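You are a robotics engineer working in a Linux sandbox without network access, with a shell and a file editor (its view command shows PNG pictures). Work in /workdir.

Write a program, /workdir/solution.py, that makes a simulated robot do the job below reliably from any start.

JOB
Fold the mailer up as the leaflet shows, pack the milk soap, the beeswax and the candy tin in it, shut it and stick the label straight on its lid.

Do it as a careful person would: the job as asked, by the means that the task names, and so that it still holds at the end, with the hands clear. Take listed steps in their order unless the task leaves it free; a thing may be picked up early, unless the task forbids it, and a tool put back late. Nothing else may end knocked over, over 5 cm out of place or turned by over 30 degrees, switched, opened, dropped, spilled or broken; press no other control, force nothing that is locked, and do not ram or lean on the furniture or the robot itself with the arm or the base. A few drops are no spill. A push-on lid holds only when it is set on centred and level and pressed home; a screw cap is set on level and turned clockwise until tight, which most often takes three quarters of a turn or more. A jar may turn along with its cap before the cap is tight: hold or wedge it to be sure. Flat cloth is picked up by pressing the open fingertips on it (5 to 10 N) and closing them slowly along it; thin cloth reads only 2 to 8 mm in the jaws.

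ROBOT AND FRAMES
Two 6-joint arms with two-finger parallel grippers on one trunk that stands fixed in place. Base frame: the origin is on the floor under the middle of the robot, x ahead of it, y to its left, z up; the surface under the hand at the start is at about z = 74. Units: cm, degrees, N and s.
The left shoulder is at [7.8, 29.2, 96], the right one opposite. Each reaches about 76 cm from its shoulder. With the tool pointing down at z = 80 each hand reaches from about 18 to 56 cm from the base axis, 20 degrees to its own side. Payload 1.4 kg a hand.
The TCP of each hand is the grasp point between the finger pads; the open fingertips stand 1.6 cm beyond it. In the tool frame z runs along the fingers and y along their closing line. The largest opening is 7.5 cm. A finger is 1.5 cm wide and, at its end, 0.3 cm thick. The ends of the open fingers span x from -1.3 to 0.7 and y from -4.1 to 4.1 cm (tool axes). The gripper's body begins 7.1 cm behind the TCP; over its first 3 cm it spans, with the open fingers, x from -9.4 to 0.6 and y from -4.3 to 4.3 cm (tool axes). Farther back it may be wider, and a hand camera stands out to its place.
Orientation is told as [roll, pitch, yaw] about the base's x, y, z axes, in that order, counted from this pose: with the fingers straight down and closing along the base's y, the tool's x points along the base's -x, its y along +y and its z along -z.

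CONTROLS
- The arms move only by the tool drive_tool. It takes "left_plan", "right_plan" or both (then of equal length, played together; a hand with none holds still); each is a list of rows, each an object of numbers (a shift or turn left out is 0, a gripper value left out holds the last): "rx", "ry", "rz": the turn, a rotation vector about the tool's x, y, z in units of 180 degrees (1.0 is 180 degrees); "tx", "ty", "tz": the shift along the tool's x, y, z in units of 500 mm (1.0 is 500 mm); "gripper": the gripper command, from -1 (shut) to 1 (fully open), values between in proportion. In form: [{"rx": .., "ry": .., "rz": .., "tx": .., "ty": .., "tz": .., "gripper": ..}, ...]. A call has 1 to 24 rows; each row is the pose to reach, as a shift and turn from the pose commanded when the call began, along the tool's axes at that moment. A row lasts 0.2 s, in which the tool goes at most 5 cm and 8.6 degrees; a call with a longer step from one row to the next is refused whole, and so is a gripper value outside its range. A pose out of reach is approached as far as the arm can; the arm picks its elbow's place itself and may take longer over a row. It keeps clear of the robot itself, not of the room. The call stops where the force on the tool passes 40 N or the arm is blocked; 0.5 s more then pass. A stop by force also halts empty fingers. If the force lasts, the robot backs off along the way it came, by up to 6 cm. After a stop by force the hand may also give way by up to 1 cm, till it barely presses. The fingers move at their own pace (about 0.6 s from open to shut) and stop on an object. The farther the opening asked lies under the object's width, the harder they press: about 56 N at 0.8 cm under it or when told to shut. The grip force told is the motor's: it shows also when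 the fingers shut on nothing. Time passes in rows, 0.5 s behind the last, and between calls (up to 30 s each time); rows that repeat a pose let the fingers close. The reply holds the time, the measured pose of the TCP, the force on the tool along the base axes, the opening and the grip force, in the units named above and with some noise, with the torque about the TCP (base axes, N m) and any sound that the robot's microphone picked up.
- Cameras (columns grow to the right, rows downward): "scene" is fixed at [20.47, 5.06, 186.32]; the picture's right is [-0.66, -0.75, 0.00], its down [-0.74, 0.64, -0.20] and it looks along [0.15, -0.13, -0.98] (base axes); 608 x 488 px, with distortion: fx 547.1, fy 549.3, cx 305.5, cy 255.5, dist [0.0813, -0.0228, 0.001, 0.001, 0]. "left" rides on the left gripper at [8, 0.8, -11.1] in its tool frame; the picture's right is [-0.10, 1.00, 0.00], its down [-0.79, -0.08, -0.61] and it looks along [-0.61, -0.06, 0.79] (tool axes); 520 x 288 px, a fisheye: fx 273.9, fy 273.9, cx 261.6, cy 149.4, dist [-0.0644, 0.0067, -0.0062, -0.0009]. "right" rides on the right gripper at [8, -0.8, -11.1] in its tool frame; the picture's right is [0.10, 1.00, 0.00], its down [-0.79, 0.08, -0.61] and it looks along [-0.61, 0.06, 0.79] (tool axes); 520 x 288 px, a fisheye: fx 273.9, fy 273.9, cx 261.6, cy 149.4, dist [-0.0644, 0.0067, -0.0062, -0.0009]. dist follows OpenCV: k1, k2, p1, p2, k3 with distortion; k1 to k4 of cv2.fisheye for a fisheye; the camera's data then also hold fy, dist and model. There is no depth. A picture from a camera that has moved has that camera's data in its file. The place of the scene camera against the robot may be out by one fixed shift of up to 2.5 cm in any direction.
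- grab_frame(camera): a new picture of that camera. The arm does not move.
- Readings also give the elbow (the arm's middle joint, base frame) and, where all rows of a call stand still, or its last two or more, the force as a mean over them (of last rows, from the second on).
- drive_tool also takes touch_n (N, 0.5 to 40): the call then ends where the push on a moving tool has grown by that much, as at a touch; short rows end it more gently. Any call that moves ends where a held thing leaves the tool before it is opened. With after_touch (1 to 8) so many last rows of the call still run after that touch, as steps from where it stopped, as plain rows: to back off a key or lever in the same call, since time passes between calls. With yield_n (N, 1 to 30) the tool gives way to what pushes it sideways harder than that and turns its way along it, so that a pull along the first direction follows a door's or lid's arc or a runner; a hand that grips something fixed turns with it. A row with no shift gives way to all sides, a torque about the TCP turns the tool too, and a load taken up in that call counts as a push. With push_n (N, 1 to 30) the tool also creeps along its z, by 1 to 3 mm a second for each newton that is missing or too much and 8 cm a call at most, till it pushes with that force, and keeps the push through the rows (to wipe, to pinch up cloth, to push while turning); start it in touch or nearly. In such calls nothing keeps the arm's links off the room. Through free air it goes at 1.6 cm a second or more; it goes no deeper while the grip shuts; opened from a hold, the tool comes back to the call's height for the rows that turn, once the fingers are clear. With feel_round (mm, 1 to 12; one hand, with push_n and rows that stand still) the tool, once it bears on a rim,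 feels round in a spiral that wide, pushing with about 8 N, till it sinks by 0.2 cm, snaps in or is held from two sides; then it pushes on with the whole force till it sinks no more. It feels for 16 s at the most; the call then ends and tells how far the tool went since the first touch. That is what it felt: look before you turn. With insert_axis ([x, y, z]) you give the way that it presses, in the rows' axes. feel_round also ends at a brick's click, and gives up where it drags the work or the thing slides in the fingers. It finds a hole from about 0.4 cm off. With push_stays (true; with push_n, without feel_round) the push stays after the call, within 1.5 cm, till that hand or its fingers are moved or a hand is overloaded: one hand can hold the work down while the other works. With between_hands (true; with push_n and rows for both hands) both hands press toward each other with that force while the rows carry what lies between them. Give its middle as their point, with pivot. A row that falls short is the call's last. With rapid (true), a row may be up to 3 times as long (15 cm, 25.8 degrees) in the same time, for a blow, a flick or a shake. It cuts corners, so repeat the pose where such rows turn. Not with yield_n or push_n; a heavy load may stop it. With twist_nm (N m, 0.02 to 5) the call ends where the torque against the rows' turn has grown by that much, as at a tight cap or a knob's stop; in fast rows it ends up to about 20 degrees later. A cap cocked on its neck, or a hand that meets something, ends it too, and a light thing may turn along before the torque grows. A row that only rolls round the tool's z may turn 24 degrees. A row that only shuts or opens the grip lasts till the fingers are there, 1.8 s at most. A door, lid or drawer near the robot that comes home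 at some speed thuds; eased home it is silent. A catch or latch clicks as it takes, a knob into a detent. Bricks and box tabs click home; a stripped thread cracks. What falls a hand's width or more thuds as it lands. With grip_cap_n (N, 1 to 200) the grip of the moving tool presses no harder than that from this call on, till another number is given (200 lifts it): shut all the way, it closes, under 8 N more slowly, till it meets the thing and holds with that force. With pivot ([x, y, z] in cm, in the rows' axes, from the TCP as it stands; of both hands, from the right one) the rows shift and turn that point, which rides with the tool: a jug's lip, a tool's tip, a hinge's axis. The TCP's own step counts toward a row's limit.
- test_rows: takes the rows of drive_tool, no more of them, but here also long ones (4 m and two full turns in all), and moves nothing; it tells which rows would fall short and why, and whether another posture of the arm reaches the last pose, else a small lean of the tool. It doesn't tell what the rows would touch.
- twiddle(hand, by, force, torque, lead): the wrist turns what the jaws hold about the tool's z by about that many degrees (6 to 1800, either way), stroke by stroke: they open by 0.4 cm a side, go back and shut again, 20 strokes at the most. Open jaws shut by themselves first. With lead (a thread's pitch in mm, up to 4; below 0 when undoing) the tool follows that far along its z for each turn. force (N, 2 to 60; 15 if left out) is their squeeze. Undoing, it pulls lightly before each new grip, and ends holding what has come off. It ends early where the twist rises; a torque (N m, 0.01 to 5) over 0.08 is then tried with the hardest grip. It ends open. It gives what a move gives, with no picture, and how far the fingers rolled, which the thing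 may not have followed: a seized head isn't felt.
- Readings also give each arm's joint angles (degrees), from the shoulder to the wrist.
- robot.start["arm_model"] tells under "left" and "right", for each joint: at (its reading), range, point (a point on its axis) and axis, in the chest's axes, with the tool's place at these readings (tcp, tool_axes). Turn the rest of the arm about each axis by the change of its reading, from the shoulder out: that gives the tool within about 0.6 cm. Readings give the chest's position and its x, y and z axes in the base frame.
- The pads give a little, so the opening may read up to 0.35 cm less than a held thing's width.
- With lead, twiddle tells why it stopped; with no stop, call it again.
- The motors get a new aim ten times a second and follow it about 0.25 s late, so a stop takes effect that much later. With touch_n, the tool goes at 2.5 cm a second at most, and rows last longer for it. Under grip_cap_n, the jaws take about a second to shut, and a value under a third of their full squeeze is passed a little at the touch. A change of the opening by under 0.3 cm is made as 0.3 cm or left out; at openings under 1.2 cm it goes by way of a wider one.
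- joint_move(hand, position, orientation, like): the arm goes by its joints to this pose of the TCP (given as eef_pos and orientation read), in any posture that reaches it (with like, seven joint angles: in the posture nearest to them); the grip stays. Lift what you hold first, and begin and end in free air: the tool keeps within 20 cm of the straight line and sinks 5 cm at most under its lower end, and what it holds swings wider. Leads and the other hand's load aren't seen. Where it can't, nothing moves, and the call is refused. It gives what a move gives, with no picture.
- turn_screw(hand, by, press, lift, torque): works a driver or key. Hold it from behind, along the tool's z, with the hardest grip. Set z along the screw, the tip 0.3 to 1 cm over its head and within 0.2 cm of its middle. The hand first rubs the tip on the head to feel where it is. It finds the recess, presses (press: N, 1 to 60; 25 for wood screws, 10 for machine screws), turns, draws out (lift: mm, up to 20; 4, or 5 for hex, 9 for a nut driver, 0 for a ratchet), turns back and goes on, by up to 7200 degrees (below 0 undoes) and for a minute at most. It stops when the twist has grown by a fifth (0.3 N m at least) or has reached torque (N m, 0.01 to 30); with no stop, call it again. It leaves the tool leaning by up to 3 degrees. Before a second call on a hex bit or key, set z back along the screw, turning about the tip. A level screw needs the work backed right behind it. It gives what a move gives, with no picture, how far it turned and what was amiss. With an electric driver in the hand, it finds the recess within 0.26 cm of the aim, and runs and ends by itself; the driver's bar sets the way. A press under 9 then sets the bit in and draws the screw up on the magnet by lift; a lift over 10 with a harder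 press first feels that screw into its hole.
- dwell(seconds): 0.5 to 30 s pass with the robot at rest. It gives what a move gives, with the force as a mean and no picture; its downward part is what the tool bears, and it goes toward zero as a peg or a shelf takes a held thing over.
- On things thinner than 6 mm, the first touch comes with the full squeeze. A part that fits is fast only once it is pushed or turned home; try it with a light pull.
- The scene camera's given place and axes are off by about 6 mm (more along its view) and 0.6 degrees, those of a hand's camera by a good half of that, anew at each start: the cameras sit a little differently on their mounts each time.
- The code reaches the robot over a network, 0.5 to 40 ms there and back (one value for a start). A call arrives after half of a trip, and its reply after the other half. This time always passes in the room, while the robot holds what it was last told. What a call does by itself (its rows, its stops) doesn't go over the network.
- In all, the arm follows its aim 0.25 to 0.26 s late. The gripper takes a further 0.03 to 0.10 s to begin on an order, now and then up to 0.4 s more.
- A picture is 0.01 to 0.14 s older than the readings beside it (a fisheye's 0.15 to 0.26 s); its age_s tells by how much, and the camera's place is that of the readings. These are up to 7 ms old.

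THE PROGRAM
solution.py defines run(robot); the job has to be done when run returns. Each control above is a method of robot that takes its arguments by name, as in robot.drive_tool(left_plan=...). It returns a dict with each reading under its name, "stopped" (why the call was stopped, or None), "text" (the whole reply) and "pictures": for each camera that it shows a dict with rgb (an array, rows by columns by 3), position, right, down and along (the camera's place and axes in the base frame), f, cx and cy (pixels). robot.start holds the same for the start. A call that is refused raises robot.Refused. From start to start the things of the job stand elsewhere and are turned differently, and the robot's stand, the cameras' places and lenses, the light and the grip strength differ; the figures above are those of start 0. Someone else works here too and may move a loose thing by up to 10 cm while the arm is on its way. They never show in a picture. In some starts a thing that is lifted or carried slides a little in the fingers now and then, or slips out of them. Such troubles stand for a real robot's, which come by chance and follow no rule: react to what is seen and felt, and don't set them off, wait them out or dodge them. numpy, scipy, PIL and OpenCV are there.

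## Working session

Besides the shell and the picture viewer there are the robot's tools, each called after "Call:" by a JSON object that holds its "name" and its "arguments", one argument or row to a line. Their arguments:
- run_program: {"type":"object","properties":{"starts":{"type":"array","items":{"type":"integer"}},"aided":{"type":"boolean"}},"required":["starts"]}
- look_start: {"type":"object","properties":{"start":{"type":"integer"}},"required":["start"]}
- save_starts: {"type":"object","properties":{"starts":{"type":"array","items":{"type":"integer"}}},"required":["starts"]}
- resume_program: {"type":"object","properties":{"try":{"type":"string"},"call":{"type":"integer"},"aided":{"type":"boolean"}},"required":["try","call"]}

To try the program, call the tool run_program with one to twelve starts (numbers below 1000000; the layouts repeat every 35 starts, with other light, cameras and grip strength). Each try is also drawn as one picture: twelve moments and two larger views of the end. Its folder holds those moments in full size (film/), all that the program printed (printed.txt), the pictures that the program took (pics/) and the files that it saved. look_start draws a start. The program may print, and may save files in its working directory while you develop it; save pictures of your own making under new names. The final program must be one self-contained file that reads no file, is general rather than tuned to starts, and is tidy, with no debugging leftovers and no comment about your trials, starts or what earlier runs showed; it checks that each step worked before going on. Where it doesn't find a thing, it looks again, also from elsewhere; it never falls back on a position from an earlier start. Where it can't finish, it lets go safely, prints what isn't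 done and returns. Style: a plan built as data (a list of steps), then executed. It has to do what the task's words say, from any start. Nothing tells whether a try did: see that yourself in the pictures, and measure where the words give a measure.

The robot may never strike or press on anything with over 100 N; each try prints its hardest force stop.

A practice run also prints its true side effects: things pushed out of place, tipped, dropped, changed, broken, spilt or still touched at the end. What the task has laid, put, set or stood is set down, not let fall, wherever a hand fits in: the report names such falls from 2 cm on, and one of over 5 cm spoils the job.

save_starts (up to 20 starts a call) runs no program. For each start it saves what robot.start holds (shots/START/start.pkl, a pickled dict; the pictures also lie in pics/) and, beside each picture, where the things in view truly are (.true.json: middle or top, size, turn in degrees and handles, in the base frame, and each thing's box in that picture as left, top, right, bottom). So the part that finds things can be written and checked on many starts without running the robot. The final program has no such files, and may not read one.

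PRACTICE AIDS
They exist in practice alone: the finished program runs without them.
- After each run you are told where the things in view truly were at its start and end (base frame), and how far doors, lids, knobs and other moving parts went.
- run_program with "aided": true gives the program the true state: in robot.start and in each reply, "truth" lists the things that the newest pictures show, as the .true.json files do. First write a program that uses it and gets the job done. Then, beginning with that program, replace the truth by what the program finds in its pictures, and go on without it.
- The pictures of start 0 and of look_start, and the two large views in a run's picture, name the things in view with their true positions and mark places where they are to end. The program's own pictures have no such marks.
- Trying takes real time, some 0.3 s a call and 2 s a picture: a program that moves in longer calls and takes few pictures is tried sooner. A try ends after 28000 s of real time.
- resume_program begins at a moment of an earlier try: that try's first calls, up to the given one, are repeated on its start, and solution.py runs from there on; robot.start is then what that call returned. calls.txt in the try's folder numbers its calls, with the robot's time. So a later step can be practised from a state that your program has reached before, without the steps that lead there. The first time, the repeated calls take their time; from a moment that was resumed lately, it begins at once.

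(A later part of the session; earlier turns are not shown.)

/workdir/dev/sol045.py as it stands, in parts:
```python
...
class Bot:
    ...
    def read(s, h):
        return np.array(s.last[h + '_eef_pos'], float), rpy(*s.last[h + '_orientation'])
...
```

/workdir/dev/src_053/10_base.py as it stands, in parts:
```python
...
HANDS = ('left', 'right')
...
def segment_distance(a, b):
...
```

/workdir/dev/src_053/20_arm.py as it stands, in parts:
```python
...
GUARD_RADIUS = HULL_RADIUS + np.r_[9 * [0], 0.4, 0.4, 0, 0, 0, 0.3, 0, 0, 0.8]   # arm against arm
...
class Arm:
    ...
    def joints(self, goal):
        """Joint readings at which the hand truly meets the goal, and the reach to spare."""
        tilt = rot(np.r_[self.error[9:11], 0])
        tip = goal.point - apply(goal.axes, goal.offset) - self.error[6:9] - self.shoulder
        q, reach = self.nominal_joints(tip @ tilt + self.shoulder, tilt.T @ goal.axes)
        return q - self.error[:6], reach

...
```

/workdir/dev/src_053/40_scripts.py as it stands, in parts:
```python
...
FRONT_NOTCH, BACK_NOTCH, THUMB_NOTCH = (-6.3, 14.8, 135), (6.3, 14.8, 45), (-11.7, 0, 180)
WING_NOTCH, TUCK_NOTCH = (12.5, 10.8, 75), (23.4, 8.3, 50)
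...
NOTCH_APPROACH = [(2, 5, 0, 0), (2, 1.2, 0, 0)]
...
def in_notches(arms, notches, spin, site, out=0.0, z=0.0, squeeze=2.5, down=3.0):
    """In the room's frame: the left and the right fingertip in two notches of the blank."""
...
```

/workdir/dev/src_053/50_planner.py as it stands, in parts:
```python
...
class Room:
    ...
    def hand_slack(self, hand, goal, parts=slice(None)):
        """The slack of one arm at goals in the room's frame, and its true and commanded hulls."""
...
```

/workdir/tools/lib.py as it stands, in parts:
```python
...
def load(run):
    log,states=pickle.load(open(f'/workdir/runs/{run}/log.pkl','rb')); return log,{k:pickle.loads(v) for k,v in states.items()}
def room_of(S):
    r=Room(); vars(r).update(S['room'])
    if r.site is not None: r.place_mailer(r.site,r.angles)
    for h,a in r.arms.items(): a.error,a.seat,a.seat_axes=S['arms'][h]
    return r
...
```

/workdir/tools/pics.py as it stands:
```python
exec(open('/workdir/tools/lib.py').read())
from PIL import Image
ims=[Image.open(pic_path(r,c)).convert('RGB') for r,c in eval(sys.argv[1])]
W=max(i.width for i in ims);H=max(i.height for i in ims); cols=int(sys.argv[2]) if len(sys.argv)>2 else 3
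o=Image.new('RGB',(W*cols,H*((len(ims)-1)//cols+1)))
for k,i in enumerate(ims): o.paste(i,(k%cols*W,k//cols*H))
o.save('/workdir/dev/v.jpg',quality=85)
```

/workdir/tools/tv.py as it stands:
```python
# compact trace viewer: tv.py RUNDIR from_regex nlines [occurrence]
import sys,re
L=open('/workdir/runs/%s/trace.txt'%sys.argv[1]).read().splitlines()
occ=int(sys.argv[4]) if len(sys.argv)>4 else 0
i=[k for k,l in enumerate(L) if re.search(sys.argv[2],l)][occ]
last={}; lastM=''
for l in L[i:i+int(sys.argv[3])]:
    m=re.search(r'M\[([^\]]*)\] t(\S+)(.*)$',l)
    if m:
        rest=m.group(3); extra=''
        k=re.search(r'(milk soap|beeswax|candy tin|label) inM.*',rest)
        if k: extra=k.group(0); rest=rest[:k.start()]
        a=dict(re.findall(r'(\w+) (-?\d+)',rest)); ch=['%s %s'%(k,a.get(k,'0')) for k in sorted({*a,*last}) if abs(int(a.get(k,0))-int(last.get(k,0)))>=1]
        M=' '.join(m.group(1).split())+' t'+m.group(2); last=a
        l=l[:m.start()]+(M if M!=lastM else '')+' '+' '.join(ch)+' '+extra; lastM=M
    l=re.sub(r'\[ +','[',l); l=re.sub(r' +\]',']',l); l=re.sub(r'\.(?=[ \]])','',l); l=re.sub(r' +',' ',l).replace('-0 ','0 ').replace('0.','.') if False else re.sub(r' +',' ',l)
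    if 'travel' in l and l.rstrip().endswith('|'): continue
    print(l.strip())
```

```bash
cd /workdir && for n in 8 10; do echo == $n; python3 tools/tv.py 053_start$n "STEP 2 " 200 | cut -c1-250 | grep -B9 -A16 "TROUBLE right hand" | head -30; done; cat src/20_arm.py
```

```text
== 8
156 #69 l [-13.2 23.5 0.8] err[-0.2 -0.1 -0.2] F[-2 0 1] w4.78 g11 | candy tin inM [-13.9 23.5 0.9] yaw 44 tilt 0
157 #70 l [-13.2 23.5 3.8] err[-0 -0.1 -0.1] F[0 0 -2] w4.78 g11 | candy tin inM [-13.8 23.5 3.9] yaw 44 tilt 0
163 #72 l [-19.4 52 0.8] err[-0.2 0 0] F[0 -1 1] w4.78 g11 | candy tin inM [-19.9 51 0.9] yaw -44 tilt 0
165 #73 l [-19.4 52 0.8] err[-0.3 -0.1 -0.2] F[-1 -1 1] w7.29 g0 | candy tin inM [-19.9 51 0.9] yaw -44 tilt 0
166 #74 l [-21 49.4 6] err[-0.1 0.2 0] F[1 2 -1] w7.29 g0 | candy tin inM [-19.9 51 0.9] yaw -44 tilt 0
169 #76 LOOK [43.2 5.4 -10.4] | d [0.2 -0 0.6]
169 #76 SEEN milk soap scene [57 59 33] d [-0.3 -0.5 4]
169 #76 SEEN beeswax scene [45.5 59.2 32] d [0 -0.4 -5]
169 #76 SEEN candy tin scene [33.3 59.2 2] d [0.1 -0.1 57]
181 #80 TROUBLE right hand out of reach, approached as far as the arm can: row 22 (row 22: the arm would meet the other arm; short by 1.6 cm and 1.0 degrees) |
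182 #82 l [13 12.7 5] err[0.1 -0.5 0.1] F[-3 -1 1] w1.2 g0 |
184 #83 l [11.5 12.9 11.8] err[-0.2 -0.4 -0.5] F[-3 -1 -1] w1.2 g0 |
185 #84 r [-12.6 -0.8 5.4] err[0.1 0 0] F[0 -1 -1] w1.2 g0 |
187 #85 r [-10.2 4.5 10.3] err[0 0 0] F[-1 -4 -1] w1.2 g0 |
201 #91 LOOK [43.2 5.4 -10.5] | d [0.2 -0 0.5]
201 #91 SEEN milk soap scene [56.8 59 32.5] d [-0.5 -0.5 3.5]
201 #91 SEEN beeswax scene [45.5 59.2 32] d [0 -0.4 -5]
201 #91 SEEN candy tin scene [33.4 59.1 0.5] d [0.1 -0.2 55.5]
201 #91 STEP 2 turn the blank across the table
201 #91 SITE [42 4 96] 1.0
241 #98 l [7.7 16.2 1.1] err[0 -0.3 0.1] F[2 1 1] w0.0 g44 r [-7.7 -16.2 1.1] err[-0.4 0.3 0.2] F[0 0 1] w0.0 g44 |
244 #99 l [6.3 14.8 -0.1] err[0.7 0.1 0] F[0 4 5] w0.0 g45 r [-6.3 -14.8 -0.1] err[-0.9 -0.4 0.1] F[-3 -5 3] w0.0 g44 | 43.1 5.5 -11 t0
248 #100 l [-9.2 14.1 -0.1] err[0.5 -0.1 0] F[3 4 2] w0.0 g45 r [4.3 -15 -0.1] err[0.8 0.3 0.1] F[-3 -5 3] w0.0 g45 | 41.5 5.4 38 t0
250 #101 l [-9.3 15.2 1.9] err[-0.2 0.1 -0.1] F[-1 0 -1] w0.0 g44 r [4.4 -16.1 1.9] err[0.1 -0.2 -0.1] F[1 1 -1] w0.0 g45 | 41.1 5.4 37 t0
250 #102 l [-9.3 15.2 5.9] err[-0 0.2 -0] F[0 -1 0] w0.0 g45 r [4.4 -16.1 5.9] err[0.1 -0.2 -0.1] F[0 0 -1] w0.0 g44 |
260 #105 LOOK [41.3 5.3 37.4] | d [0.2 -0.1 0.4]
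== 10
129 #56 l [11.5 19.8 0.8] err[-0.2 0 -0.3] F[0 0 1] w2.96 g11 | beeswax inM [11.1 20.2 0.9] yaw 65 tilt 0
130 #57 l [11.5 19.8 3.8] err[-0.3 0.1 -0.3] F[0 0 -1] w2.96 g10 | beeswax inM [11 20.3 3.8] yaw 65 tilt 1
135 #59 l [30.2 20.7 0.8] err[-0.2 -0.1 0] F[0 0 1] w2.96 g11 | beeswax inM [28.8 20.9 0.9] yaw -18 tilt 1
137 #60 l [30.2 20.7 0.8] err[-0.2 -0.1 -0.1] F[-1 0 1] w5.44 g1 | beeswax inM [28.8 20.9 0.8] yaw -18 tilt 0
138 #61 l [27.4 21.7 6] err[0.2 -0.2 0.1] F[3 -1 0] w5.44 g0 | beeswax inM [28.8 20.9 0.8] yaw -18 tilt 0
142 #63 LOOK [39.3 4.2 25.8] | d [0.6 -0.2 0.8]
142 #63 SEEN milk soap scene [54.5 47.2 20] d [-0 -0.3 0]
142 #63 SEEN beeswax scene [56.4 35.3 8] d [0.4 -0.2 1]
142 #63 SEEN candy tin scene [48.2 30.8 11] d [0.6 -0.1 10]
161 #69 TROUBLE right hand out of reach, approached as far as the arm can: row 5 (row 5: the arm would meet the other arm; short by 2.2 cm and 6.0 degrees) |
162 #71 l [13 -12.7 5.2] err[-0.2 -0.2 0] F[-2 3 0] w1.2 g0 |
164 #72 l [11.6 -10.4 11.5] err[-0.2 -0.1 -0.4] F[1 -2 -2] w1.2 g0 |
166 #73 r [-14.9 -4.2 7.2] err[0.2 0.1 0] F[-1 0 1] w1.52 g0 |
167 #74 r [-14.2 -4 14.2] err[0 -0.1 -0.2] F[-1 0 -1] w1.52 g0 |
185 #82 LOOK [39.3 4.2 25.8] | d [0.6 -0.2 0.8]
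185 #82 SEEN milk soap scene [54.5 47.2 20] d [-0 -0.3 0]
185 #82 SEEN beeswax scene [56.4 35.3 8] d [0.4 -0.2 1]
185 #82 SEEN candy tin scene [48.2 30.8 11] d [0.6 -0.1 10]
185 #82 STEP 2 turn the blank across the table
185 #82 SITE [42 16 96] 1.0
221 #89 l [24.7 9.8 1.2] err[-0.3 -0.3 0] F[0 1 1] w0.0 g38 r [-13.7 -0 1.1] err[-0.2 0.2 -0.1] F[-1 0 2] w0.0 g42 |
223 #90 l [23.4 8.3 -0] err[0.1 0.7 0.3] F[4 3 6] w0.0 g38 r [-11.7 -0 -0.1] err[-0.3 0.3 0.3] F[-6 -1 5] w0.0 g41 | 38.8 4.5 25 t0
231 #92 l [7.7 34.3 -0.1] err[0.5 0.1 0.2] F[-3 5 3] w0.0 g38 r [3.6 -1.5 -0.1] err[-1 0.2 0.3] F[-3 1 5] w0.0 g42 | 42.1 16.1 86 t0
233 #93 l [7.1 35.2 1.9] err[-0 0.1 -0] F[1 -1 0] w0.0 g38 r [3.2 -2.6 1.9] err[-0.2 -0.1 -0.3] F[2 1 0] w0.0 g42 |
234 #94 l [7.1 35.2 5.9] err[0.2 0.1 -0] F[2 -1 -1] w0.0 g38 r [3.2 -2.6 5.9] err[-0.1 -0.1 -0.1] F[1 2 -1] w0.0 g42 |
244 #98 LOOK [42.6 15.8 86.7] | d [0.5 -0.3 0.7]
# ---------------------------------------------------------------- arms

# A contact point to reach with the tool's axes, the opening, the push to exert there and the
# point's offset from the middle of the fingertips. With a leading dimension it is a track.
Goal = namedtuple('Goal', 'point axes width force offset')
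Posture = namedtuple('Posture', 'tip axes pivots spindles')

FINGERTIP = 1.6
WRIST_TO_TIP = np.array([4.4, 0, 16.63 + FINGERTIP])
SHOULDER_OFFSET, UPPER_ARM, FOREARM, FOREARM_KINK, WRIST = 2.0, 26.4, 25.22, 13.76, 7.4
JOINT_RANGE = np.array([[-148, -88, 2, -88, 2, -118], [173, 118, 175, 88, 178, 118]])
JOINT_STIFFNESS = np.array([80, 80, 80, 10, 10, 10])
JOINT_FRICTION = np.array([0.3, 0.6, 0.35, 0.3, 0.4, 0.35])

# Capsules (end, end, radius) round one finger and round the rest of the hand, in tool axes.
FINGER_HULL = [([0, 0.1, -0.4], [0, 1.6, -7.6], 0.45), ([0, 0.1, -0.4], [-5.8, 0.8, -5.4], 0.45),
               ([-5.8, 0.8, -5.4], [-8.7, 1.2, -7.1], 0.6), ([-8.3, 1, -7.9], [0, 1, -7.9], 1.0)]
HAND_HULL = [([-4.45, 0, -12.1], [-4.45, 0, -15.6], 3.0),
             ([-8, -3.3, -10.1], [-8, 3.3, -10.1], 1.2), ([-1, -3.3, -10.1], [-1, 3.3, -10.1], 1.2),
             ([0, 0, -13.6], [8, 0.8, -14.1], 1.0), ([8.7, 0.8, -13.6], [8.7, 0.8, -13.5], 2.0),
             ([-4.45, 0, -18.2], [-4.45, 0, -17.2], 3.0)]
HULL_RADIUS = np.array([c[2] for c in 2 * FINGER_HULL + HAND_HULL] + [3.2, 2.8, 2.7, 4.0])
GUARD_RADIUS = HULL_RADIUS + np.r_[9 * [0], 0.4, 0.4, 0, 0, 0, 0.3, 0, 0, 0.8]   # arm against arm
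FINGER_ENDS = np.array([c[:2] for c in FINGER_HULL])
TOOL_ENDS = np.r_[FINGER_ENDS, FINGER_ENDS * [1, -1, 1], [c[:2] for c in HAND_HULL]]
TOOL_SPREAD = np.r_[4 * [0.5], 4 * [-0.5], 6 * [0]][:, None, None] * Y
PAST_FINGERS = slice(8, None)


class Arm:
    """Kinematics of one arm. Its readings are off by `error`, which is found by calibration:
    six joint offsets, a shift and two tilts of the shoulder, and the camera's seat."""

    def __init__(self, hand):
        self.sign = SIGN[hand]
        self.shoulder = np.array([6.0, 30.0 * self.sign, 96.0])
        self.error = np.zeros(17)
        self.seat, self.seat_axes = ZERO, np.eye(3)

    def nominal(self, q):
        """The posture at the joint readings q as the robot itself reckons it."""
        q = np.moveaxis(np.asarray(q, float), -1, 0)
        out = heading(-self.sign * q[0])
        across = np.cross(UP, out)

        def link(angle):
            c, s = cos_sin(angle[..., None])
            return s * out + c * UP

        pitch = q[1] + q[2] + q[3]
        shoulder = self.shoulder + SHOULDER_OFFSET * out
        elbow = shoulder + UPPER_ARM * link(q[1])
        knuckle = elbow + FOREARM * link(q[1] + q[2] - FOREARM_KINK)
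        wrist = knuckle + WRIST * link(pitch)
        hinge = link(pitch - 90)
        c, s = cos_sin(q[4][..., None] - 90)
        z = c * link(pitch) + self.sign * s * across
        c, s = cos_sin(self.sign * q[5][..., None])
        x = -c * hinge + s * np.cross(z, hinge)
        axes = np.stack([x, np.cross(z, x), z], -1)
        pivots = np.stack([self.shoulder + 0 * out, shoulder, elbow, knuckle, wrist, wrist], -2)
        spindles = np.stack([-self.sign * UP + 0 * out, across, across, across,
                             self.sign * hinge, -self.sign * z], -2)
        return Posture(wrist + axes @ WRIST_TO_TIP, axes, pivots, spindles)

    def nominal_joints(self, tip, axes):
        """Joint readings for a pose, and by how much it lies within the arm's reach."""
        z = axes[..., 2]
        wrist = tip - axes @ WRIST_TO_TIP - self.shoulder
        out = heading(bearing(wrist))
        pitch = np.degrees(np.arctan2(dot(z, out), z[..., 2])) % 360
        yaw = np.degrees(np.arcsin(np.clip(self.sign * dot(z, np.cross(UP, out)), -1, 1)))
        c, s = cos_sin(pitch)
        hinge = s[..., None] * UP - c[..., None] * out
        roll = np.arctan2(dot(axes[..., 0], np.cross(z, hinge)), -dot(axes[..., 0], hinge))
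        far, high = dot(wrist, out) - SHOULDER_OFFSET - WRIST * s, wrist[..., 2] - WRIST * c
        span = np.hypot(far, high)
        cosine = (span ** 2 - UPPER_ARM ** 2 - FOREARM ** 2) / (2 * UPPER_ARM * FOREARM)
        bend = np.arccos(np.clip(cosine, -1, 1))
        lift = np.degrees(np.arctan2(far, high) - np.arctan2(FOREARM * np.sin(bend),
                                                             UPPER_ARM + FOREARM * np.cos(bend)))
        elbow = np.degrees(bend) + FOREARM_KINK
        q = [-self.sign * bearing(wrist), lift, elbow, pitch - lift - elbow, yaw + 90,
             self.sign * np.degrees(roll)]
        return np.stack(q, -1), UPPER_ARM + FOREARM - span

    def posture(self, q, error=None):
        """The true posture at the joint readings q."""
        error = self.error if error is None else error
        tip, axes, pivots, spindles = self.nominal(q + error[:6])
        tilt = rot(np.r_[error[9:11], 0])
        shift = self.shoulder + error[6:9] - tilt @ self.shoulder
        return Posture(tip @ tilt.T + shift, tilt @ axes, pivots @ tilt.T + shift,
                       spindles @ tilt.T)

    def camera(self, q, error=None):
        """The true place and axes of the hand's camera."""
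        error = self.error if error is None else error
        tip, axes = self.posture(q, error)[:2]
        return tip + axes @ (self.seat + error[11:14]), axes @ rot(error[14:]) @ self.seat_axes

    def camera_joints(self, position, axes):
        """The joint readings behind the pose that the robot gives for the camera."""
        axes = axes @ self.seat_axes.T
        return self.nominal_joints(position - axes @ self.seat, axes)[0]

    def joints(self, goal):
        """Joint readings at which the hand truly meets the goal, and the reach to spare."""
        tilt = rot(np.r_[self.error[9:11], 0])
        tip = goal.point - apply(goal.axes, goal.offset) - self.error[6:9] - self.shoulder
        q, reach = self.nominal_joints(tip @ tilt + self.shoulder, tilt.T @ goal.axes)
        return q - self.error[:6], reach

    def preload(self, q, goal):
        """How far beyond q the soft joints must be sent to exert the goal's force."""
        _, _, pivots, spindles = self.posture(q)
        levers = np.cross(spindles, goal.point[..., None, :] - pivots) / 100
        return np.degrees(dot(levers, goal.force[..., None, :]) / JOINT_STIFFNESS)

    def parked(self, swing, width=0.0):
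        """A goal high above the table, swung out to the arm's own side."""
        out = heading(self.sign * swing)
        return Goal(self.shoulder + 22 * out + 3 * UP, rot(self.sign * swing * UP) @ LEVEL, width,
                    ZERO, ZERO)

    def hull(self, posture, width):
        """The ends of the capsules round the hand and the arm."""
        tip, axes, pivots, spindles = posture
        local = TOOL_ENDS + TOOL_SPREAD * np.asarray(width, float)[..., None, None, None]
        tool = np.einsum('...ij,...kej->...kei', axes, local * [1, self.sign, 1])
        shoulder, elbow, knuckle, wrist = (pivots[..., k, :] for k in (1, 2, 3, 4))
        across, hinge = spindles[..., 3, :], self.sign * spindles[..., 4, :]
        links = [(wrist + 2 * hinge, wrist + 7 * hinge),
                 (knuckle - 2.5 * across, knuckle + 2.5 * across), (elbow, knuckle),
                 (shoulder, elbow)]
        links = np.stack([np.stack(ends, -2) for ends in links], -3)
        return np.concatenate([tool + tip[..., None, None, :], links], -3)


def hull_points(hull, count):
    along = np.linspace(0, 1, count)[:, None]
    return hull[..., :1, :] + along * (hull[..., 1:, :] - hull[..., :1, :])


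def hull_gap(a, b):
    distance = segment_distance(a[..., :, None, :, :], b[..., None, :, :, :])
    return (distance - GUARD_RADIUS[:, None] - GUARD_RADIUS).min((-1, -2))


def joint_slack(q):
    return np.minimum(q - JOINT_RANGE[0], JOINT_RANGE[1] - q).min(-1)
```

```bash
cd /workdir && cat src/50_planner.py
```

```text
# ---------------------------------------------------------------- rehearsing and placing

def stack(goals):
    return Goal(*map(np.array, zip(*goals)))


def interpolate(starts, goals, step, turn):
    """Tracks of equal length from each hand's start through its goals."""
    tracks, starts = {hand: [] for hand in goals}, dict(starts)
    for ends in zip(*goals.values()):
        legs, count = [], 1
        for hand, b in zip(goals, ends):
            a, starts[hand] = starts[hand], b
            if a.width == b.width:
                a = a._replace(point=a.point + a.axes @ (b.offset - a.offset), offset=b.offset)
            spin = turn_between(a.axes, b.axes)
            count = max(count, norm(b.point - a.point) / step, norm(spin) / turn,
                        norm(b.force - a.force) / 4, abs(b.width - a.width) / 2)
            legs.append((hand, a, b, spin))
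        for f in np.linspace(0, 1, int(np.ceil(count - 1e-6)) + 1)[1:]:
            for hand, a, b, spin in legs:
                mixed = Goal(*[p + f * (q - p) for p, q in zip(a, b)])
                tracks[hand].append(mixed._replace(axes=a.axes @ rot(f * spin)))
    return tracks


def moments(script):
    """Where the hands are in the course of a script, without those that differ little."""
    now, kept = {}, []

    def note():
        last = kept[-1] if kept else {}
        if now and (set(now) != set(last) or any(
                norm(g.point - last[h].point) + norm(turn_between(g.axes, last[h].axes)) / 4
                + norm(g.force - last[h].force) / 2 > 2 for h, g in now.items())):
            kept.append(dict(now))

    for entry in script:
        if isinstance(entry, Travel):
            now[entry.hand] = entry.goal
            now = {hand: goal for hand, goal in now.items() if goal}
            note()
        moves = entry.moves if isinstance(entry, (Scoop, Seat)) else [entry]
        for goals in [m.goals for m in moves if isinstance(m, Move)]:
            tracks = interpolate({h: now.get(h, goals[h][0]) for h in goals}, goals, 2, 8)
            for row in zip(*tracks.values()):
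                now.update(zip(tracks, row))
                note()
    return kept


def in_batches(function, values, size):
    return np.concatenate([function(values[k:k + size]) for k in range(0, len(values), size)])


def walk_back(previous, node):
    """The nodes of a shortest path, from its start to this node."""
    chain = [node]
    while previous[chain[0]] >= 0:
        chain.insert(0, previous[chain[0]])
    return chain


def block_distance(points, site, size):
    """Distance of points from a block that stands on the table."""
    axes, origin = frame(site)
    local = (points - origin) @ axes - UP * size[2] / 2
    return norm(np.maximum(abs(local) - np.divide(size, 2), 0))


class Room:
    """What the arms and the mailer have to keep clear of, and the reckoning of how well they do.
    Every `slack` is a margin in about cm: below zero the thing cannot be done."""
    TRUNK_FRONT, TRUNK_TOP = 16.6, 86.0

    def __init__(self):
        self.arms = {hand: Arm(hand) for hand in HANDS}
        self.near, self.right, self.left = 0.0, -80.0, 80.0
        self.leaflet = np.array([200.0, 0, 0])   # the middle of its foot, and the foot's slope
        self.label, self.items = None, {}
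        self.site, self.angles, self.card = None, FLAT, KDTree([ZERO])

    def place_mailer(self, site, angles):
        self.site, self.angles = site, angles
        self.card = KDTree(at_site(site, surface_points(angles)))

    def surroundings(self):
        """The part of the table that the mailer and the hands round it take up."""
        return KDTree(self.site[:2] + 14 * heading(np.arange(0, 360, 10.0))[:, :2])

    def off_leaflet(self, points):
        x, y, z = np.moveaxis(points - [*self.leaflet[:2], TABLE], -1, 0)
        return np.maximum(0.87 * (self.leaflet[2] * y - x) + 0.45 * z, abs(y) - 23)

    def distance(self, points):
        """Distance of points from the feeder, the leaning leaflet and the walls."""
        distance = np.minimum(self.off_leaflet(points), 68 - abs(points[..., 1]))
        if self.label is None:
            return distance
        feeder = self.label + np.r_[heading(self.label[2])[:2] * (FEEDER_BEHIND_LABEL - 1.2), 0]
        return np.minimum(distance, block_distance(points, feeder, FEEDER_SIZE + 2.4 * X))

    def clearance(self, hull, parts=slice(None)):
        around = (self.distance(hull_points(hull, 4)).min(-1) - HULL_RADIUS)[..., parts].min(-1)
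        above = (hull[..., 2].min(-1) - TABLE - HULL_RADIUS)[..., PAST_FINGERS].min(-1)
        return np.minimum(around - 0.5, above + 0.5)

    def loose_clearance(self, hull, without=None, leeway=0.0):
        """How far hulls keep from the mailer, and from the items but for some leeway."""
        points = hull_points(hull, 6)
        distance = self.card.query(points, distance_upper_bound=10)[0]
        for name in self.items.keys() - {without}:
            apart = block_distance(points, self.items[name], ITEMS[name][:3])
            distance = np.minimum(distance, apart + leeway)
        return (distance.min(-1) - HULL_RADIUS).min(-1)

    def trunk_clearance(self, hull):
        outside = np.maximum(hull[..., 0] - self.TRUNK_FRONT, hull[..., 2] - self.TRUNK_TOP)
        return (outside.min(-1) - HULL_RADIUS).min(-1) - 1.3

    def hand_slack(self, hand, goal, parts=slice(None)):
        """The slack of one arm at goals in the room's frame, and its true and commanded hulls."""
        arm = self.arms[hand]
        q, reach = arm.joints(goal)
        sent = q + arm.preload(q, goal)
        true, told = arm.hull(arm.posture(q), goal.width), arm.hull(arm.nominal(sent), goal.width)
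        bent = (np.minimum(q, sent)[..., 2] - FOREARM_KINK - 12) / 6
        off_table = goal.point[..., 0] - self.near - 0.5 + 5 * np.maximum(
            goal.point[..., 2] - TABLE - 1, 0)
        slacks = [reach + 0.5, bent, (joint_slack(sent) - 1) / 3, (joint_slack(q) - 1) / 3,
                  self.clearance(true, parts), self.trunk_clearance(told), off_table]
        return np.min(np.broadcast_arrays(*slacks), 0), true, told

    def hands_slack(self, goals, parts=slice(None)):
        """The slack of one hand, or of both and between them, at goals in the room's frame."""
        slacks, *hulls = zip(*[self.hand_slack(*pair, parts) for pair in goals.items()])
        slack = np.min(slacks, 0)
        if len(goals) == 2:
            uncrossed = goals['left'].point[..., 1] - goals['right'].point[..., 1] + 8
            slack = np.minimum(slack, uncrossed / 4)
            alive = slack > -1
            for left, right in hulls * alive.any().item():
                slack[alive] = np.minimum(slack[alive], hull_gap(left[alive], right[alive]) + 0.3)
        return slack

    def slack(self, rows, sites, parts=slice(None)):
        """The slack of a script's moments (columns) with its frame at each of the sites."""
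        sites = np.atleast_2d(np.asarray(sites, float))
        slack = np.zeros((len(sites), len(rows)))
        for hands in {frozenset(row) for row in rows}:
            columns = [k for k, row in enumerate(rows) if row.keys() == hands]
            goals = {hand: stack([rows[k][hand] for k in columns]) for hand in hands}
            slack[:, columns] = in_batches(
                lambda some: self.hands_slack({hand: placed_goal(some[:, None], goal)
                                               for hand, goal in goals.items()}, parts),
                sites, 1500 // len(columns) + 1)
        return slack

    def mailer_slack(self, sites):
        """How well the mailer stands on the table at the sites, clear of the things round it."""
        card, base = surface_points(self.angles, 4.0), np.c_[PANELS['base'].outline, np.zeros(4)]
        around = in_batches(lambda some: self.distance(at_site(some, card)).min(-1), sites, 300)
        return np.minimum(around - 0.7, at_site(sites, base)[..., 0].min(-1) - self.near)


def course(arm, start, end, shares):
    """Goals on the way between postures; the fingertips go evenly round the shoulder."""
    def polar(q):
        tip = arm.posture(q).tip - arm.shoulder
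        return np.stack([bearing(tip), norm(tip[..., :2]), tip[..., 2]], -1)

    shares = shares[:, None]
    swing, radius, height = ((1 - shares) * polar(start) + shares * polar(end)).T
    points = arm.shoulder + radius[:, None] * heading(swing) + height[:, None] * UP
    axes = arm.posture(start + shares * (end - start)).axes
    return Goal(points, axes, np.zeros(len(shares)), 0 * points, 0 * points)


def find_way(room, hand, start, goal, other_hulls, seed):
    """A short track through free air: the cheapest chain of courses between scattered stops.
    The courses from a stop are examined only once that stop lies on the best chain so far."""
    arm, random = room.arms[hand], np.random.default_rng(seed)

    def toll(track):
        slack, *hulls = room.hand_slack(hand, track._replace(width=max(start.width, goal.width)))
        free = np.min([room.loose_clearance(hulls[0]), room.clearance(hulls[0]) + 1,
                       track.point[:, 2] - TABLE,
                       *[hull_gap(*pair) - 0.5 for pair in zip(hulls, other_hulls)]], 0)
        return (0.3 * np.maximum(3.5 - free, 0) ** 2 + 30 * np.maximum(0.7 - free, 0)
                + 200 * np.maximum(0.2 - slack, 0))

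    ends, resting = arm.joints(stack([start, goal]))[0], arm.joints(arm.parked(45))[0]
    stops = course(arm, *ends, np.clip(random.uniform(-1, 2, 150), 0, 1))
    scatter = random.uniform([-16, -16, -2], [8, 16, 26], (150, 3)) - 6 * stops.axes[..., 2]
    stops = shifted(stops, scatter * random.uniform(0.15, 1, (150, 1)))
    q = np.r_[ends, [resting], arm.joints(stops)[0][np.argsort(toll(stops) // 2, stable=True)[:45]]]
    tips = arm.posture(q).tip
    rows = np.maximum(norm(tips[:, None] - tips) / 4.2, abs(q[:, None] - q).max(-1) / 7)
    cost, unseen, chain = rows + 1, set(range(len(q))), [0, 1]
    while unseen & set(chain):
        stop = min(unseen & set(chain))
        unseen.remove(stop)
        if unseen:
            counts = (2 * rows[stop, list(unseen)]).astype(int) + 1
            others = np.repeat(list(unseen), counts)
            shares = np.concatenate([(np.arange(count) + 0.5) / count for count in counts])
            cost[stop] += np.bincount(others, toll(course(arm, q[stop], q[others], shares)), len(q))
            cost[:, stop] = cost[stop]
        chain = walk_back(dijkstra(cost, indices=0, return_predecessors=True)[1], 1)
    legs = [course(arm, q[a], q[b], np.linspace(0, 1, int(rows[a, b]) + 2)[1:])
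            for a, b in zip(chain, chain[1:])]
    track = Goal(*map(np.concatenate, zip(*legs)))
    widths = np.linspace(start.width, goal.width, len(track.point) + 1)[1:]
    return [*map(Goal._make, zip(*track._replace(width=widths)))][:-1] + [goal]


class Routes:
    """The cheapest ways to take the mailer anywhere else. A grip gives the hands' goals with the
    mailer at a site; on the way it may be changed for another, by way of its `approaches`."""
    STEP, SHAPE = np.array([2.5, 2.5, 12.0]), np.array([15, 21, 31])
    REGRIP, DIGGING, FAILURE = 5, 5, 25

    def __init__(self, room, grips, approaches, failures):
        self.corner = np.r_[(room.site[:2] - [22, -22]) % self.STEP[:2] + [22, -22],
                            room.site[2] - 180]
        self.sites = self.corner + self.STEP * np.indices(self.SHAPE).reshape(3, -1).T
        standing = room.mailer_slack(self.sites)
        crowding = np.where(standing > min(-3, room.mailer_slack(room.site[None])[0] - 1),
                            3 * np.maximum(1.5 - standing, 0) ** 2, np.inf)
        self.tolls = np.array([self.toll(room, grip, (), crowding) for grip in grips])
        *held, free = np.arange((len(grips) + 1) * len(self.sites)).reshape(-1, *self.SHAPE)
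        links = []
        for grip, nodes, toll, failed in zip(grips, held, self.tolls, failures):
            regrip = np.max([self.toll(room, grip, pose, toll) for pose in approaches], 0)
            regrip += self.REGRIP + self.FAILURE * failed
            links += [(nodes, free, regrip), (free, nodes, regrip)]
            digs = np.stack([np.maximum(norm((goal.point - room.arms[hand].shoulder)[:, :2])
                                        - TRAILING_REACH, 0) * (goal.force[:, 2] < 0)
                             for hand, goal in grip(self.sites).items()], -1)
            for axis, way in product(range(3), (1, -1)):
                a, cost, dig = (np.moveaxis(v, axis, 0)[::way] for v in (
                    nodes, toll.reshape(self.SHAPE), digs.reshape(*self.SHAPE, -1)))
                digging = self.DIGGING * np.maximum(dig[1:] - dig[:-1], 0).sum(-1)
                links.append((a[:-1], a[1:], (cost[:-1] + cost[1:]) / 2 + digging))
        a, b, cost = (np.concatenate([part.ravel() for part in parts]) for parts in zip(*links))
        a, b, cost = (part[np.isfinite(cost)] for part in (a, b, cost))
        graph = sparse.csr_matrix((cost, (a, b)), 2 * [free.max() + 1])
        costs, self.previous = dijkstra(graph, True, free.flat[self.cell(room.site)], True)
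        self.costs = costs[free.ravel()]

    def toll(self, room, grip, pose, base):
        """What it costs at each site, beyond a base cost, to have the hands in this grip."""
        def cost(sites):
            goals = grip(sites, *pose)
            slack, tilt = room.hands_slack(goals), sum(1 + g.axes[:, 2, 2] for g in goals.values())
            return np.where(slack > -1, 1 + 8 * tilt + 2 * np.maximum(2 - slack, 0) ** 2
                            + 100 * np.maximum(0.4 - slack, 0), np.inf)

        toll, passable = base.copy(), np.isfinite(base)
        if passable.any():
            toll[passable] += in_batches(cost, self.sites[passable], 1500)
        return toll

    def cell(self, sites):
        offsets = sites - self.corner
        offsets[..., 2] %= 360
        cells = np.clip(np.round(offsets / self.STEP).astype(int), 0, self.SHAPE - 1)
        return np.ravel_multi_index(cells.T, self.SHAPE)

    def cost(self, sites):
        return self.costs[self.cell(sites)]

    def legs(self, target):
        """The way to the target as (number of the grip, sites) for each grip that it takes."""
        free = len(self.tolls)
        chain = walk_back(self.previous, free * len(self.sites) + self.cell(target))
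        if len(chain) == 1:
            chain = [self.tolls[:, self.cell(target)].argmin() * len(self.sites) + self.cell(target)]
        grips, cells = np.divmod(chain, len(self.sites))
        changes = np.flatnonzero(np.diff(grips)) + 1
        legs = [(grip, self.sites[some]) for grip, some
                in zip(grips[np.r_[0, changes]], np.split(cells, changes)) if grip != free]
        grip, sites = legs.pop()
        legs.append((grip, np.r_[sites, [[*target[:2], sites[-1, 2] + wrap(target[2] - sites[-1, 2])]]]))
        return [(grip, self.straightened(grip, sites)) for grip, sites in legs]

    def straightened(self, grip, sites):
        way, at = [sites[0]], 0
        while at < len(sites) - 1:
            for to in range(len(sites) - 1, at, -1):
                count = int(2 * abs((sites[to] - sites[at]) / self.STEP).max()) + 2
                line = np.linspace(sites[at], sites[to], count)
                tolls = [self.tolls[grip, self.cell(way)].max() for way in (line, sites[at:to + 1])]
                if tolls[0] <= tolls[1] + 1:
                    break
            way, at = way + list(line[1:]), to
        return np.array(way)


def choose_site(room, rows, facing, routes):
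    """The site near which a script has the most slack, if it is not too far to get to; and that
    slack. The script's moments are tried on all sites only once they have proved to be tight."""
    steps = np.array([2.0, 2.0, 6.0])
    shape = (13, 22, 11)
    sites = [32, -16, facing - 30] + steps * np.indices(shape).reshape(3, -1).T
    cost = routes.cost(sites)
    if not np.isfinite(cost).any():
        raise Trouble('the hands find no way to move the mailer')
    slack, tried = np.clip(room.mailer_slack(sites), -3, 1), set()
    while True:
        nearby = ndimage.uniform_filter(slack.reshape(shape), 3, mode='nearest').ravel()
        best = np.argmax(slack + nearby - 0.005 * cost - 0.002 * abs(sites[:, 2] - facing))
        around = sites[best] + np.r_[[ZERO], np.diag(steps), -np.diag(steps)]
        tight = set(room.slack(rows, around).argmin(1)) - tried
        if not tight:
            return sites[best], slack[best]
        tried |= tight
        alive = slack > -3
        slack[alive] = room.slack([rows[k] for k in tight], sites[alive]).min(1).clip(-3, slack[alive])


def trodden(room, tracks):
    """The points of the table that the hands come near on their (hand, goals)."""
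    points = []
    for hand, goals in tracks:
        hull = hull_points(room.hand_slack(hand, goals)[1], 4)
        points.append(hull[hull[..., 2] - HULL_RADIUS[:, None] < TABLE + 3.5])
    return np.concatenate(points)


def choose_grip(room, name, leans):
    """The item's site, turned the way that the left hand can take it, and the hand's lean."""
    item, site = ITEMS[name], room.items[name]
    turns = np.arange(0, 360, 15 if item.length == item.width else 180)
    choices = [(site + turn * UP, lean) for turn, lean in product(turns, leans)]
    goals = stack([placed_goal(site, item_grip(item, lean, back))
                   for site, lean in choices for back in (0, 3, 5.5, 8)])
    slack, hull, _ = room.hand_slack('left', goals)
    slack = np.minimum(slack, room.loose_clearance(hull, name, 1.3) - 0.6).reshape(-1, 4).min(1)
    outward = bearing(site - room.arms['left'].shoulder)
    awkward = [abs(lean - 30) / 50 + abs(wrap(site[2] - outward)) / 300 for site, lean in choices]
    best = np.argmax(np.minimum(slack, 1.5) - awkward - 10 * (slack < 0))
    return choices[best] if slack[best] >= 0 else None


def first_roomy(choices, slack_of):
    """The first choice that has slack enough, or else the one with the most; and its slack."""
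    best = None, -np.inf
    for choice in choices:
        best = max(best, (choice, slack_of(choice)), key=lambda pair: pair[1])
        if best[1] >= 0.3:
            break
    return best


def choose_rake(room, name):
    """The site of a far item, turned away from the shoulder, and the script that draws it nearer."""
    site = np.r_[room.items[name][:2], bearing(room.items[name] - room.arms['left'].shoulder)]

    def slack_of(script):
        goals = placed_goal(site, stack([row['left'] for row in moments(script)]))
        slack, hull, _ = room.hand_slack('left', goals)
        return np.minimum(slack, room.loose_clearance(hull, name, 3)).min()

    scripts = [rake(ITEMS[name], *way) for way in product((25, 35, 45, 55, 62), (1, -1))]
    return site, first_roomy(scripts, slack_of)[0]


def choose_laying(room, hold):
    """The pitch at which the label is laid on the lid in this hold, and the slack."""
    return first_roomy((30, 35, 25, 42, 20),
                       lambda pitch: room.slack(moments(lay_label(hold, pitch)), room.site).min())


def choose_peeling(room, failures):
    """A hold in which the label can be laid, and the pitch and the pull to peel it off with."""
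    slacks = {hold: choose_laying(room, hold)[1]
              for hold in map(LabelHold._make, product(range(-30, 31, 10), (-1, 1)))}
    holds = [hold for hold, slack in slacks.items() if slack >= min(0.2, max(slacks.values()))]
    ways = sorted(product(holds, range(12, 53, 8), (8, 4, 1)),
                  key=lambda way: abs(way[0].yaw) / 2 + abs(way[1] - 22) - way[2] + 20 * failures[way[:2]])
    return first_roomy(ways, lambda way: room.slack(moments(peel_label(*way)), room.label,
                                                    PAST_FINGERS).min())[0]


def choose_parking(room, name, lean, busy, overview):
    """A place for an item off the busy part of the table, where it is easily taken up again."""
    places = np.array(list(product(np.arange(room.near + 6, room.near + 42, 2),
                                   np.arange(22, room.left - 6, 2), [TABLE])))
    sites = np.c_[places[:, :2], bearing(places - room.arms['left'].shoulder)]
    rows = [{'left': item_grip(ITEMS[name], angle, back)} for angle in (lean, 30)
            for back in (0, 3, 5.5, 8)]
    apart = [norm(places[:, :2] - site[:2]) - 9.5 for other, site in room.items.items() if other != name]
    fit_for_it = np.min([room.slack(rows, sites).min(1), room.card.query(places)[0] - 7, *apart], 0)
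    score = (np.minimum(busy.query(places[:, :2])[0], 9) + 10 * np.minimum(fit_for_it - 0.5, 0)
             + np.minimum(overview.margin(places) - 25, 0).clip(-20) / 10 + 0.1 * places[:, 1] - 0.03 * norm(places[:, :2] - room.items[name][:2]))
    return sites[score.argmax()]


def viewing(arm, aim, toward, zenith, distance, spin, off_axis=28):
    """Goals at which a hand's camera looks at a point past the open fingers."""
    view = leaning(aim, toward, zenith).axes
    axes = view @ rot(np.multiply.outer(spin, UP)) @ rot(off_axis * Y)
    points = aim - np.asarray(distance)[..., None] * view[..., 2] - apply(axes, arm.seat)
    return Goal(points, axes, 7.5 + 0 * points[..., 0], 0 * points, 0 * points)


def overlook(room, hand, aim, toward=0, zenith=10, distance=42):
    """A view of a point that comes as near as may be to this bearing and angle from the zenith."""
    ways = np.array(list(product(range(-90, 121, 30), (10, 25, 40, 55), [distance], range(-180, 180, 30))))
    goals = viewing(room.arms[hand], np.array(aim), *ways.T, off_axis=20)
    slack, hull, _ = room.hand_slack(hand, goals)
    amiss = abs(ways[:, :2] - [toward, zenith]) @ [zenith / 6000, 0.01]
    best = np.argmax(np.minimum(slack, room.loose_clearance(hull) - 2).clip(max=2) - amiss)
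    return Goal(*(part[best] for part in goals))


def choose_views(room, hand, aim, count, taken):
    """Views of a point from postures unlike one another and unlike those already taken."""
    arm, random = room.arms[hand], np.random.default_rng(len(taken))
    goals = viewing(arm, aim, *random.uniform([-180, 0, 29, -180], [180, 52, 40, 180], (3000, 4)).T)
    slack, hull, _ = room.hand_slack(hand, goals)
    q = arm.joints(goals)[0]
    free = np.flatnonzero((slack > 2.5) & (goals.point[:, 2] > TABLE + 12)
                          & ((arm.sign * hull[..., 1]).min((-1, -2)) > -20))
    if len(free) < count:
        raise Trouble(f'the {hand} hand finds no view of the table')
    scale, chosen = 1 / q[free].std(0), []
    for _ in range(count):
        others = np.array([arm.joints(arm.parked(0))[0], *taken, *q[chosen]])
        novelty = norm((q[free, None] - others) * scale).min(1)
        detour = abs(q[free] - (q[chosen[-1]] if chosen else others[0])).max(1)
        chosen.append(free[np.argmax(novelty - np.maximum(detour - 70, 0) / 20)])
    return [Goal(*(part[k] for part in goals)) for k in chosen]
```

```bash
cd /workdir && cat tools/lib.py | head -40; head -c 1500 runs/053_start8/calls.txt; ls runs/053_start8; sed -n '78,84p' runs/053_start8/calls.txt | cut -c1-400
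```

```text
import pickle,glob,json,sys,time,os
for _f in sorted(glob.glob('/workdir/src/[0-9]*.py')): exec(compile(open(_f).read(),_f,'exec'))
np.set_printoptions(precision=2,suppress=True,linewidth=200)
EDGE=dict(enumerate([20.5,15,26.5,30,18,15.5,20.5,19.5,25.5,15.5,17.5,20.5,29,21,19,15.5,34.5,16,19.5,30.5,25,30,25.5,20.5,28.5,14.5,35.5,19.5,18.5,31,30,29.5,29.5,14,25]))
RIGHT=dict(enumerate([-70,-70,-57,-66,-65,-60,-62,-66,-61,-72,-60,-66,-54,-56,-65,-63,-55,-62,-57,-61,-57,-71,-62,-60,-75,-72,-65,-60,-63,-76,-76,-75,-58,-55,-60]))
def truth(s):
    T={}
    for c in ['scene','left','right']:
        for t in json.load(open(f'/workdir/shots/{s}/pics/000_{c}.true.json'))['things']: T[t['name']]=t
    return T
def start(s): return pickle.load(open(f'/workdir/shots/{s}/start.pkl','rb'))
def tsite(t,d=90): return np.array([*t['centre'][:2],wrap(t['yaw']+d)])
def troom(s):
    r=Room(); d=start(s)['pictures']['scene']; P=Picture(d,*camera_pose(d)); find_table(P,r); find_leaflet(P,r,tsite(truth(s)['mailer'])); r.label=tsite(truth(s)['label']); return r
def reading(L,h):
    axes=Rotation.from_euler('xyz',L[h+'_orientation'],degrees=True).as_matrix()@LEVEL; return np.array(L[h+'_eef_pos'])+1.6*axes[:,2],axes
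def seat(arm,h,s):
    S=start(s); tip,axes=reading(S,h); p,R=camera_pose(S['pictures'][h]); arm.seat,arm.seat_axes=(p-tip)@axes,axes.T@R
ERR=np.array([1,1.3,1.3,2.8,1,2.8,.8,.4,.4,.3,.6,.4,.2,.4,.3,.2,.1])
def randerr(r,seed):
    g=np.random.default_rng(seed)
    for h in HANDS: r.arms[h].error=g.normal(size=17)*ERR*(1 if h=='right' else .6); r.arms[h].error[10]-=.5
    return r
def scene(s):
    d=start(s)['pictures']['scene']; P=Picture(d,*camera_pose(d)); r=Room(); find_table(P,r); P.keep_to_table(r)
    site,pose,n=seat_scene_camera(P,find_blank(P)[0]); P=Picture(d,*pose); find_table(P,r); find_leaflet(P,r,site); P.keep_to_table(r); T=tsite(truth(s)['mailer'])
    def tog(t):
        p=(np.r_[t[:2],74]-frame(T)[1])@frame(T)[0]; return np.r_[at_site(site,p[None])[0,:2],t[2]+wrap(site[2]-T[2])]
    return P,r,site,tog
def load(run):
    log,states=pickle.load(open(f'/workdir/runs/{run}/log.pkl','rb')); return log,{k:pickle.loads(v) for k,v in states.items()}
def room_of(S):
    r=Room(); vars(r).update(S['room'])
    if r.site is not None: r.place_mailer(r.site,r.angles)
    for h,a in r.arms.items(): a.error,a.seat,a.seat_axes=S['arms'][h]
    return r
def picture_of(run,e,pose=None):
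    from PIL import Image
    n,cam,d=e['pic']; d=dict(d,rgb=np.array(Image.open(f'/workdir/runs/{run}/pics/{n:03d}_{cam}.png').convert('RGB')))
    return Picture(d,*(pose or e.get('pose') or e['state']['rig']['scene_pose']))
1 0.8 s joint_move
2 1.5 s joint_move
3 6.0 s drive_tool
4 10.6 s drive_tool
5 10.6 s grab_frame
6 16.8 s drive_tool
7 20.1 s drive_tool
8 21.2 s dwell
9 21.2 s grab_frame
10 24.4 s drive_tool
11 25.4 s dwell
12 25.4 s grab_frame
13 28.4 s drive_tool
14 29.5 s dwell
15 29.5 s grab_frame
16 32.3 s drive_tool
17 33.4 s dwell
18 33.4 s grab_frame
19 38.9 s drive_tool
20 40.2 s drive_tool
21 40.2 s grab_frame
22 46.0 s drive_tool
23 50.4 s drive_tool
24 51.5 s dwell
25 51.5 s grab_frame
26 55.4 s drive_tool
27 56.5 s dwell
28 56.5 s grab_frame
29 59.0 s drive_tool
30 60.1 s dwell
31 60.1 s grab_frame
32 62.0 s drive_tool
33 63.0 s dwell
34 63.1 s grab_frame
35 68.6 s drive_tool
36 69.9 s drive_tool
37 69.9 s grab_frame
38 97.9 s drive_tool
39 99.0 s dwell
40 99.0 s grab_frame
41 100.1 s drive_tool
42 101.4 s drive_tool
43 105.3 s drive_tool
44 106.6 s drive_tool
45 108.7 s drive_tool
46 110.4 s drive_tool
47 112.3 s drive_tool
48 113.2 s drive_tool
49 118.0 s drive_tool
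50 118.0 s grab_frame
51 122.2 s drive_tool
52 123.3 s dwell
53 123.3 s grab_frame
54 124.3 s drive_tool
55 125.6 s drive_tool
56 129.5 s drive_tool
57 130.8 s drive_tool
58 134.4 s drive_tool
59 136.1 s drive_tool
60 138.0 s drive_tool
61 138.9 s drive_tool
62 143.1 s drive_tool
63 143.1 s grab_frame
64 148.3 s drive_tool
65 149.4 s dwell
66 149.4 s grab_frame
67 150.5 s drive_tool
68 151.8 s drive_tool
69 155.7 s drive_tool
70 157.0 s drive_tool
71 160.8 s drive_tool
72 162.6 s drive_tool
73 164.9 s drive_tool
7calls.txt
film
film.png
log.pkl
pics
printed.txt
solution.py
trace.txt
78 171.7 s drive_tool
79 175.7 s drive_tool
80 180.8 s drive_tool
81 180.8 s grab_frame
82 182.3 s drive_tool
83 183.8 s drive_tool
84 185.4 s drive_tool
```

```bash
cd /workdir && cat > /tmp/g.py <<'EOF'
exec(open('/workdir/tools/lib.py').read())
import re
NAMES=['f%d'%i for i in range(8)]+['body','railA','railB','camarm','cam','flange','wristblk','knuckle','forearm','upper']
for run,call,pair in (('053_start8',76,(WING_NOTCH,THUMB_NOTCH,1)),('053_start10',63,(WING_NOTCH,THUMB_NOTCH,-1))):
    log,st=load(run); e=[e for e in log if e['kind']=='look' and e['pic'][0]==call][0]; r=room_of(e['state'])
    a,b,side=pair; notches=(np.multiply(a,[1,side,side]),np.multiply(b,[1,-side,-side]))
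    for spin in (60,-30):
        G=in_notches(r.arms,notches,spin,r.site,*NOTCH_APPROACH[0]); H={h:r.hand_slack(h,G[h]) for h in HANDS}
        for w,k in (('true',1),('told',2)):
            A,B=H['left'][k],H['right'][k]; d=segment_distance(A[:,None],B[None])-GUARD_RADIUS[:,None]-GUARD_RADIUS
            o=np.dstack(np.unravel_index(np.argsort(d.ravel())[:4],d.shape))[0]
            print(run,spin,w,[(NAMES[i],NAMES[j],round(d[i,j],1)) for i,j in o])
        print('   ',{h:(G[h].point.round(1),r.arms[h].joints(G[h])[0].round()) for h in HANDS},[round(float(H[h][0]),1) for h in HANDS])
EOF
python3 /tmp/g.py; python3 tools/pics.py "[('053_start8',81),('053_start10',70)]" 2
```

```text
053_start8 60 true [('upper', 'knuckle', np.float64(-0.1)), ('upper', 'forearm', np.float64(0.9)), ('forearm', 'knuckle', np.float64(2.5)), ('forearm', 'forearm', np.float64(2.6))]
053_start8 60 told [('upper', 'knuckle', np.float64(0.0)), ('upper', 'forearm', np.float64(1.0)), ('forearm', 'knuckle', np.float64(2.7)), ('forearm', 'forearm', np.float64(2.9))]
    {'left': (array([58.3, 15.5, 79. ]), array([ 19.,  61.,  52.,  52.,  89., -56.])), 'right': (array([29.7,  7.9, 78.9]), array([ 63.,  61.,  54.,  70.,  88., -55.]))} [3.4, 3.6]
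053_start8 -30 true [('upper', 'knuckle', np.float64(2.9)), ('forearm', 'knuckle', np.float64(4.2)), ('cam', 'wristblk', np.float64(4.7)), ('upper', 'forearm', np.float64(4.8))]
053_start8 -30 told [('upper', 'knuckle', np.float64(3.0)), ('forearm', 'wristblk', np.float64(4.5)), ('forearm', 'knuckle', np.float64(4.6)), ('upper', 'forearm', np.float64(4.8))]
    {'left': (array([58.3, 15.5, 79. ]), array([13., 67., 40., 59., 87., 27.])), 'right': (array([29.7,  7.9, 78.9]), array([56., 66., 44., 74., 88., 28.]))} [1.9, 2.3]
053_start10 60 true [('upper', 'knuckle', np.float64(2.1)), ('forearm', 'knuckle', np.float64(2.3)), ('forearm', 'forearm', np.float64(2.7)), ('upper', 'forearm', np.float64(3.2))]
053_start10 60 told [('upper', 'knuckle', np.float64(2.1)), ('forearm', 'knuckle', np.float64(2.7)), ('upper', 'forearm', np.float64(3.1)), ('forearm', 'forearm', np.float64(3.1))]
    {'left': (array([56.6, -1.6, 79.2]), array([ 36.,  64.,  51.,  41.,  91., -55.])), 'right': (array([27. , -1.8, 78.9]), array([ 59.,  39.,  94.,  53.,  87., -52.]))} [3.2, 1.9]
053_start10 -30 true [('forearm', 'wristblk', np.float64(3.9)), ('cam', 'railA', np.float64(4.1)), ('forearm', 'knuckle', np.float64(4.7)), ('cam', 'f3', np.float64(5.1))]
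053_start10 -30 told [('forearm', 'wristblk', np.float64(3.9)), ('cam', 'railA', np.float64(4.3)), ('forearm', 'knuckle', np.float64(5.0)), ('upper', 'knuckle', np.float64(5.3))]
    {'left': (array([56.6, -1.6, 79.2]), array([30., 69., 39., 47., 88., 30.])), 'right': (array([27. , -1.8, 78.9]), array([51., 42., 90., 55., 88., 29.]))} [1.8, 4.0]
```

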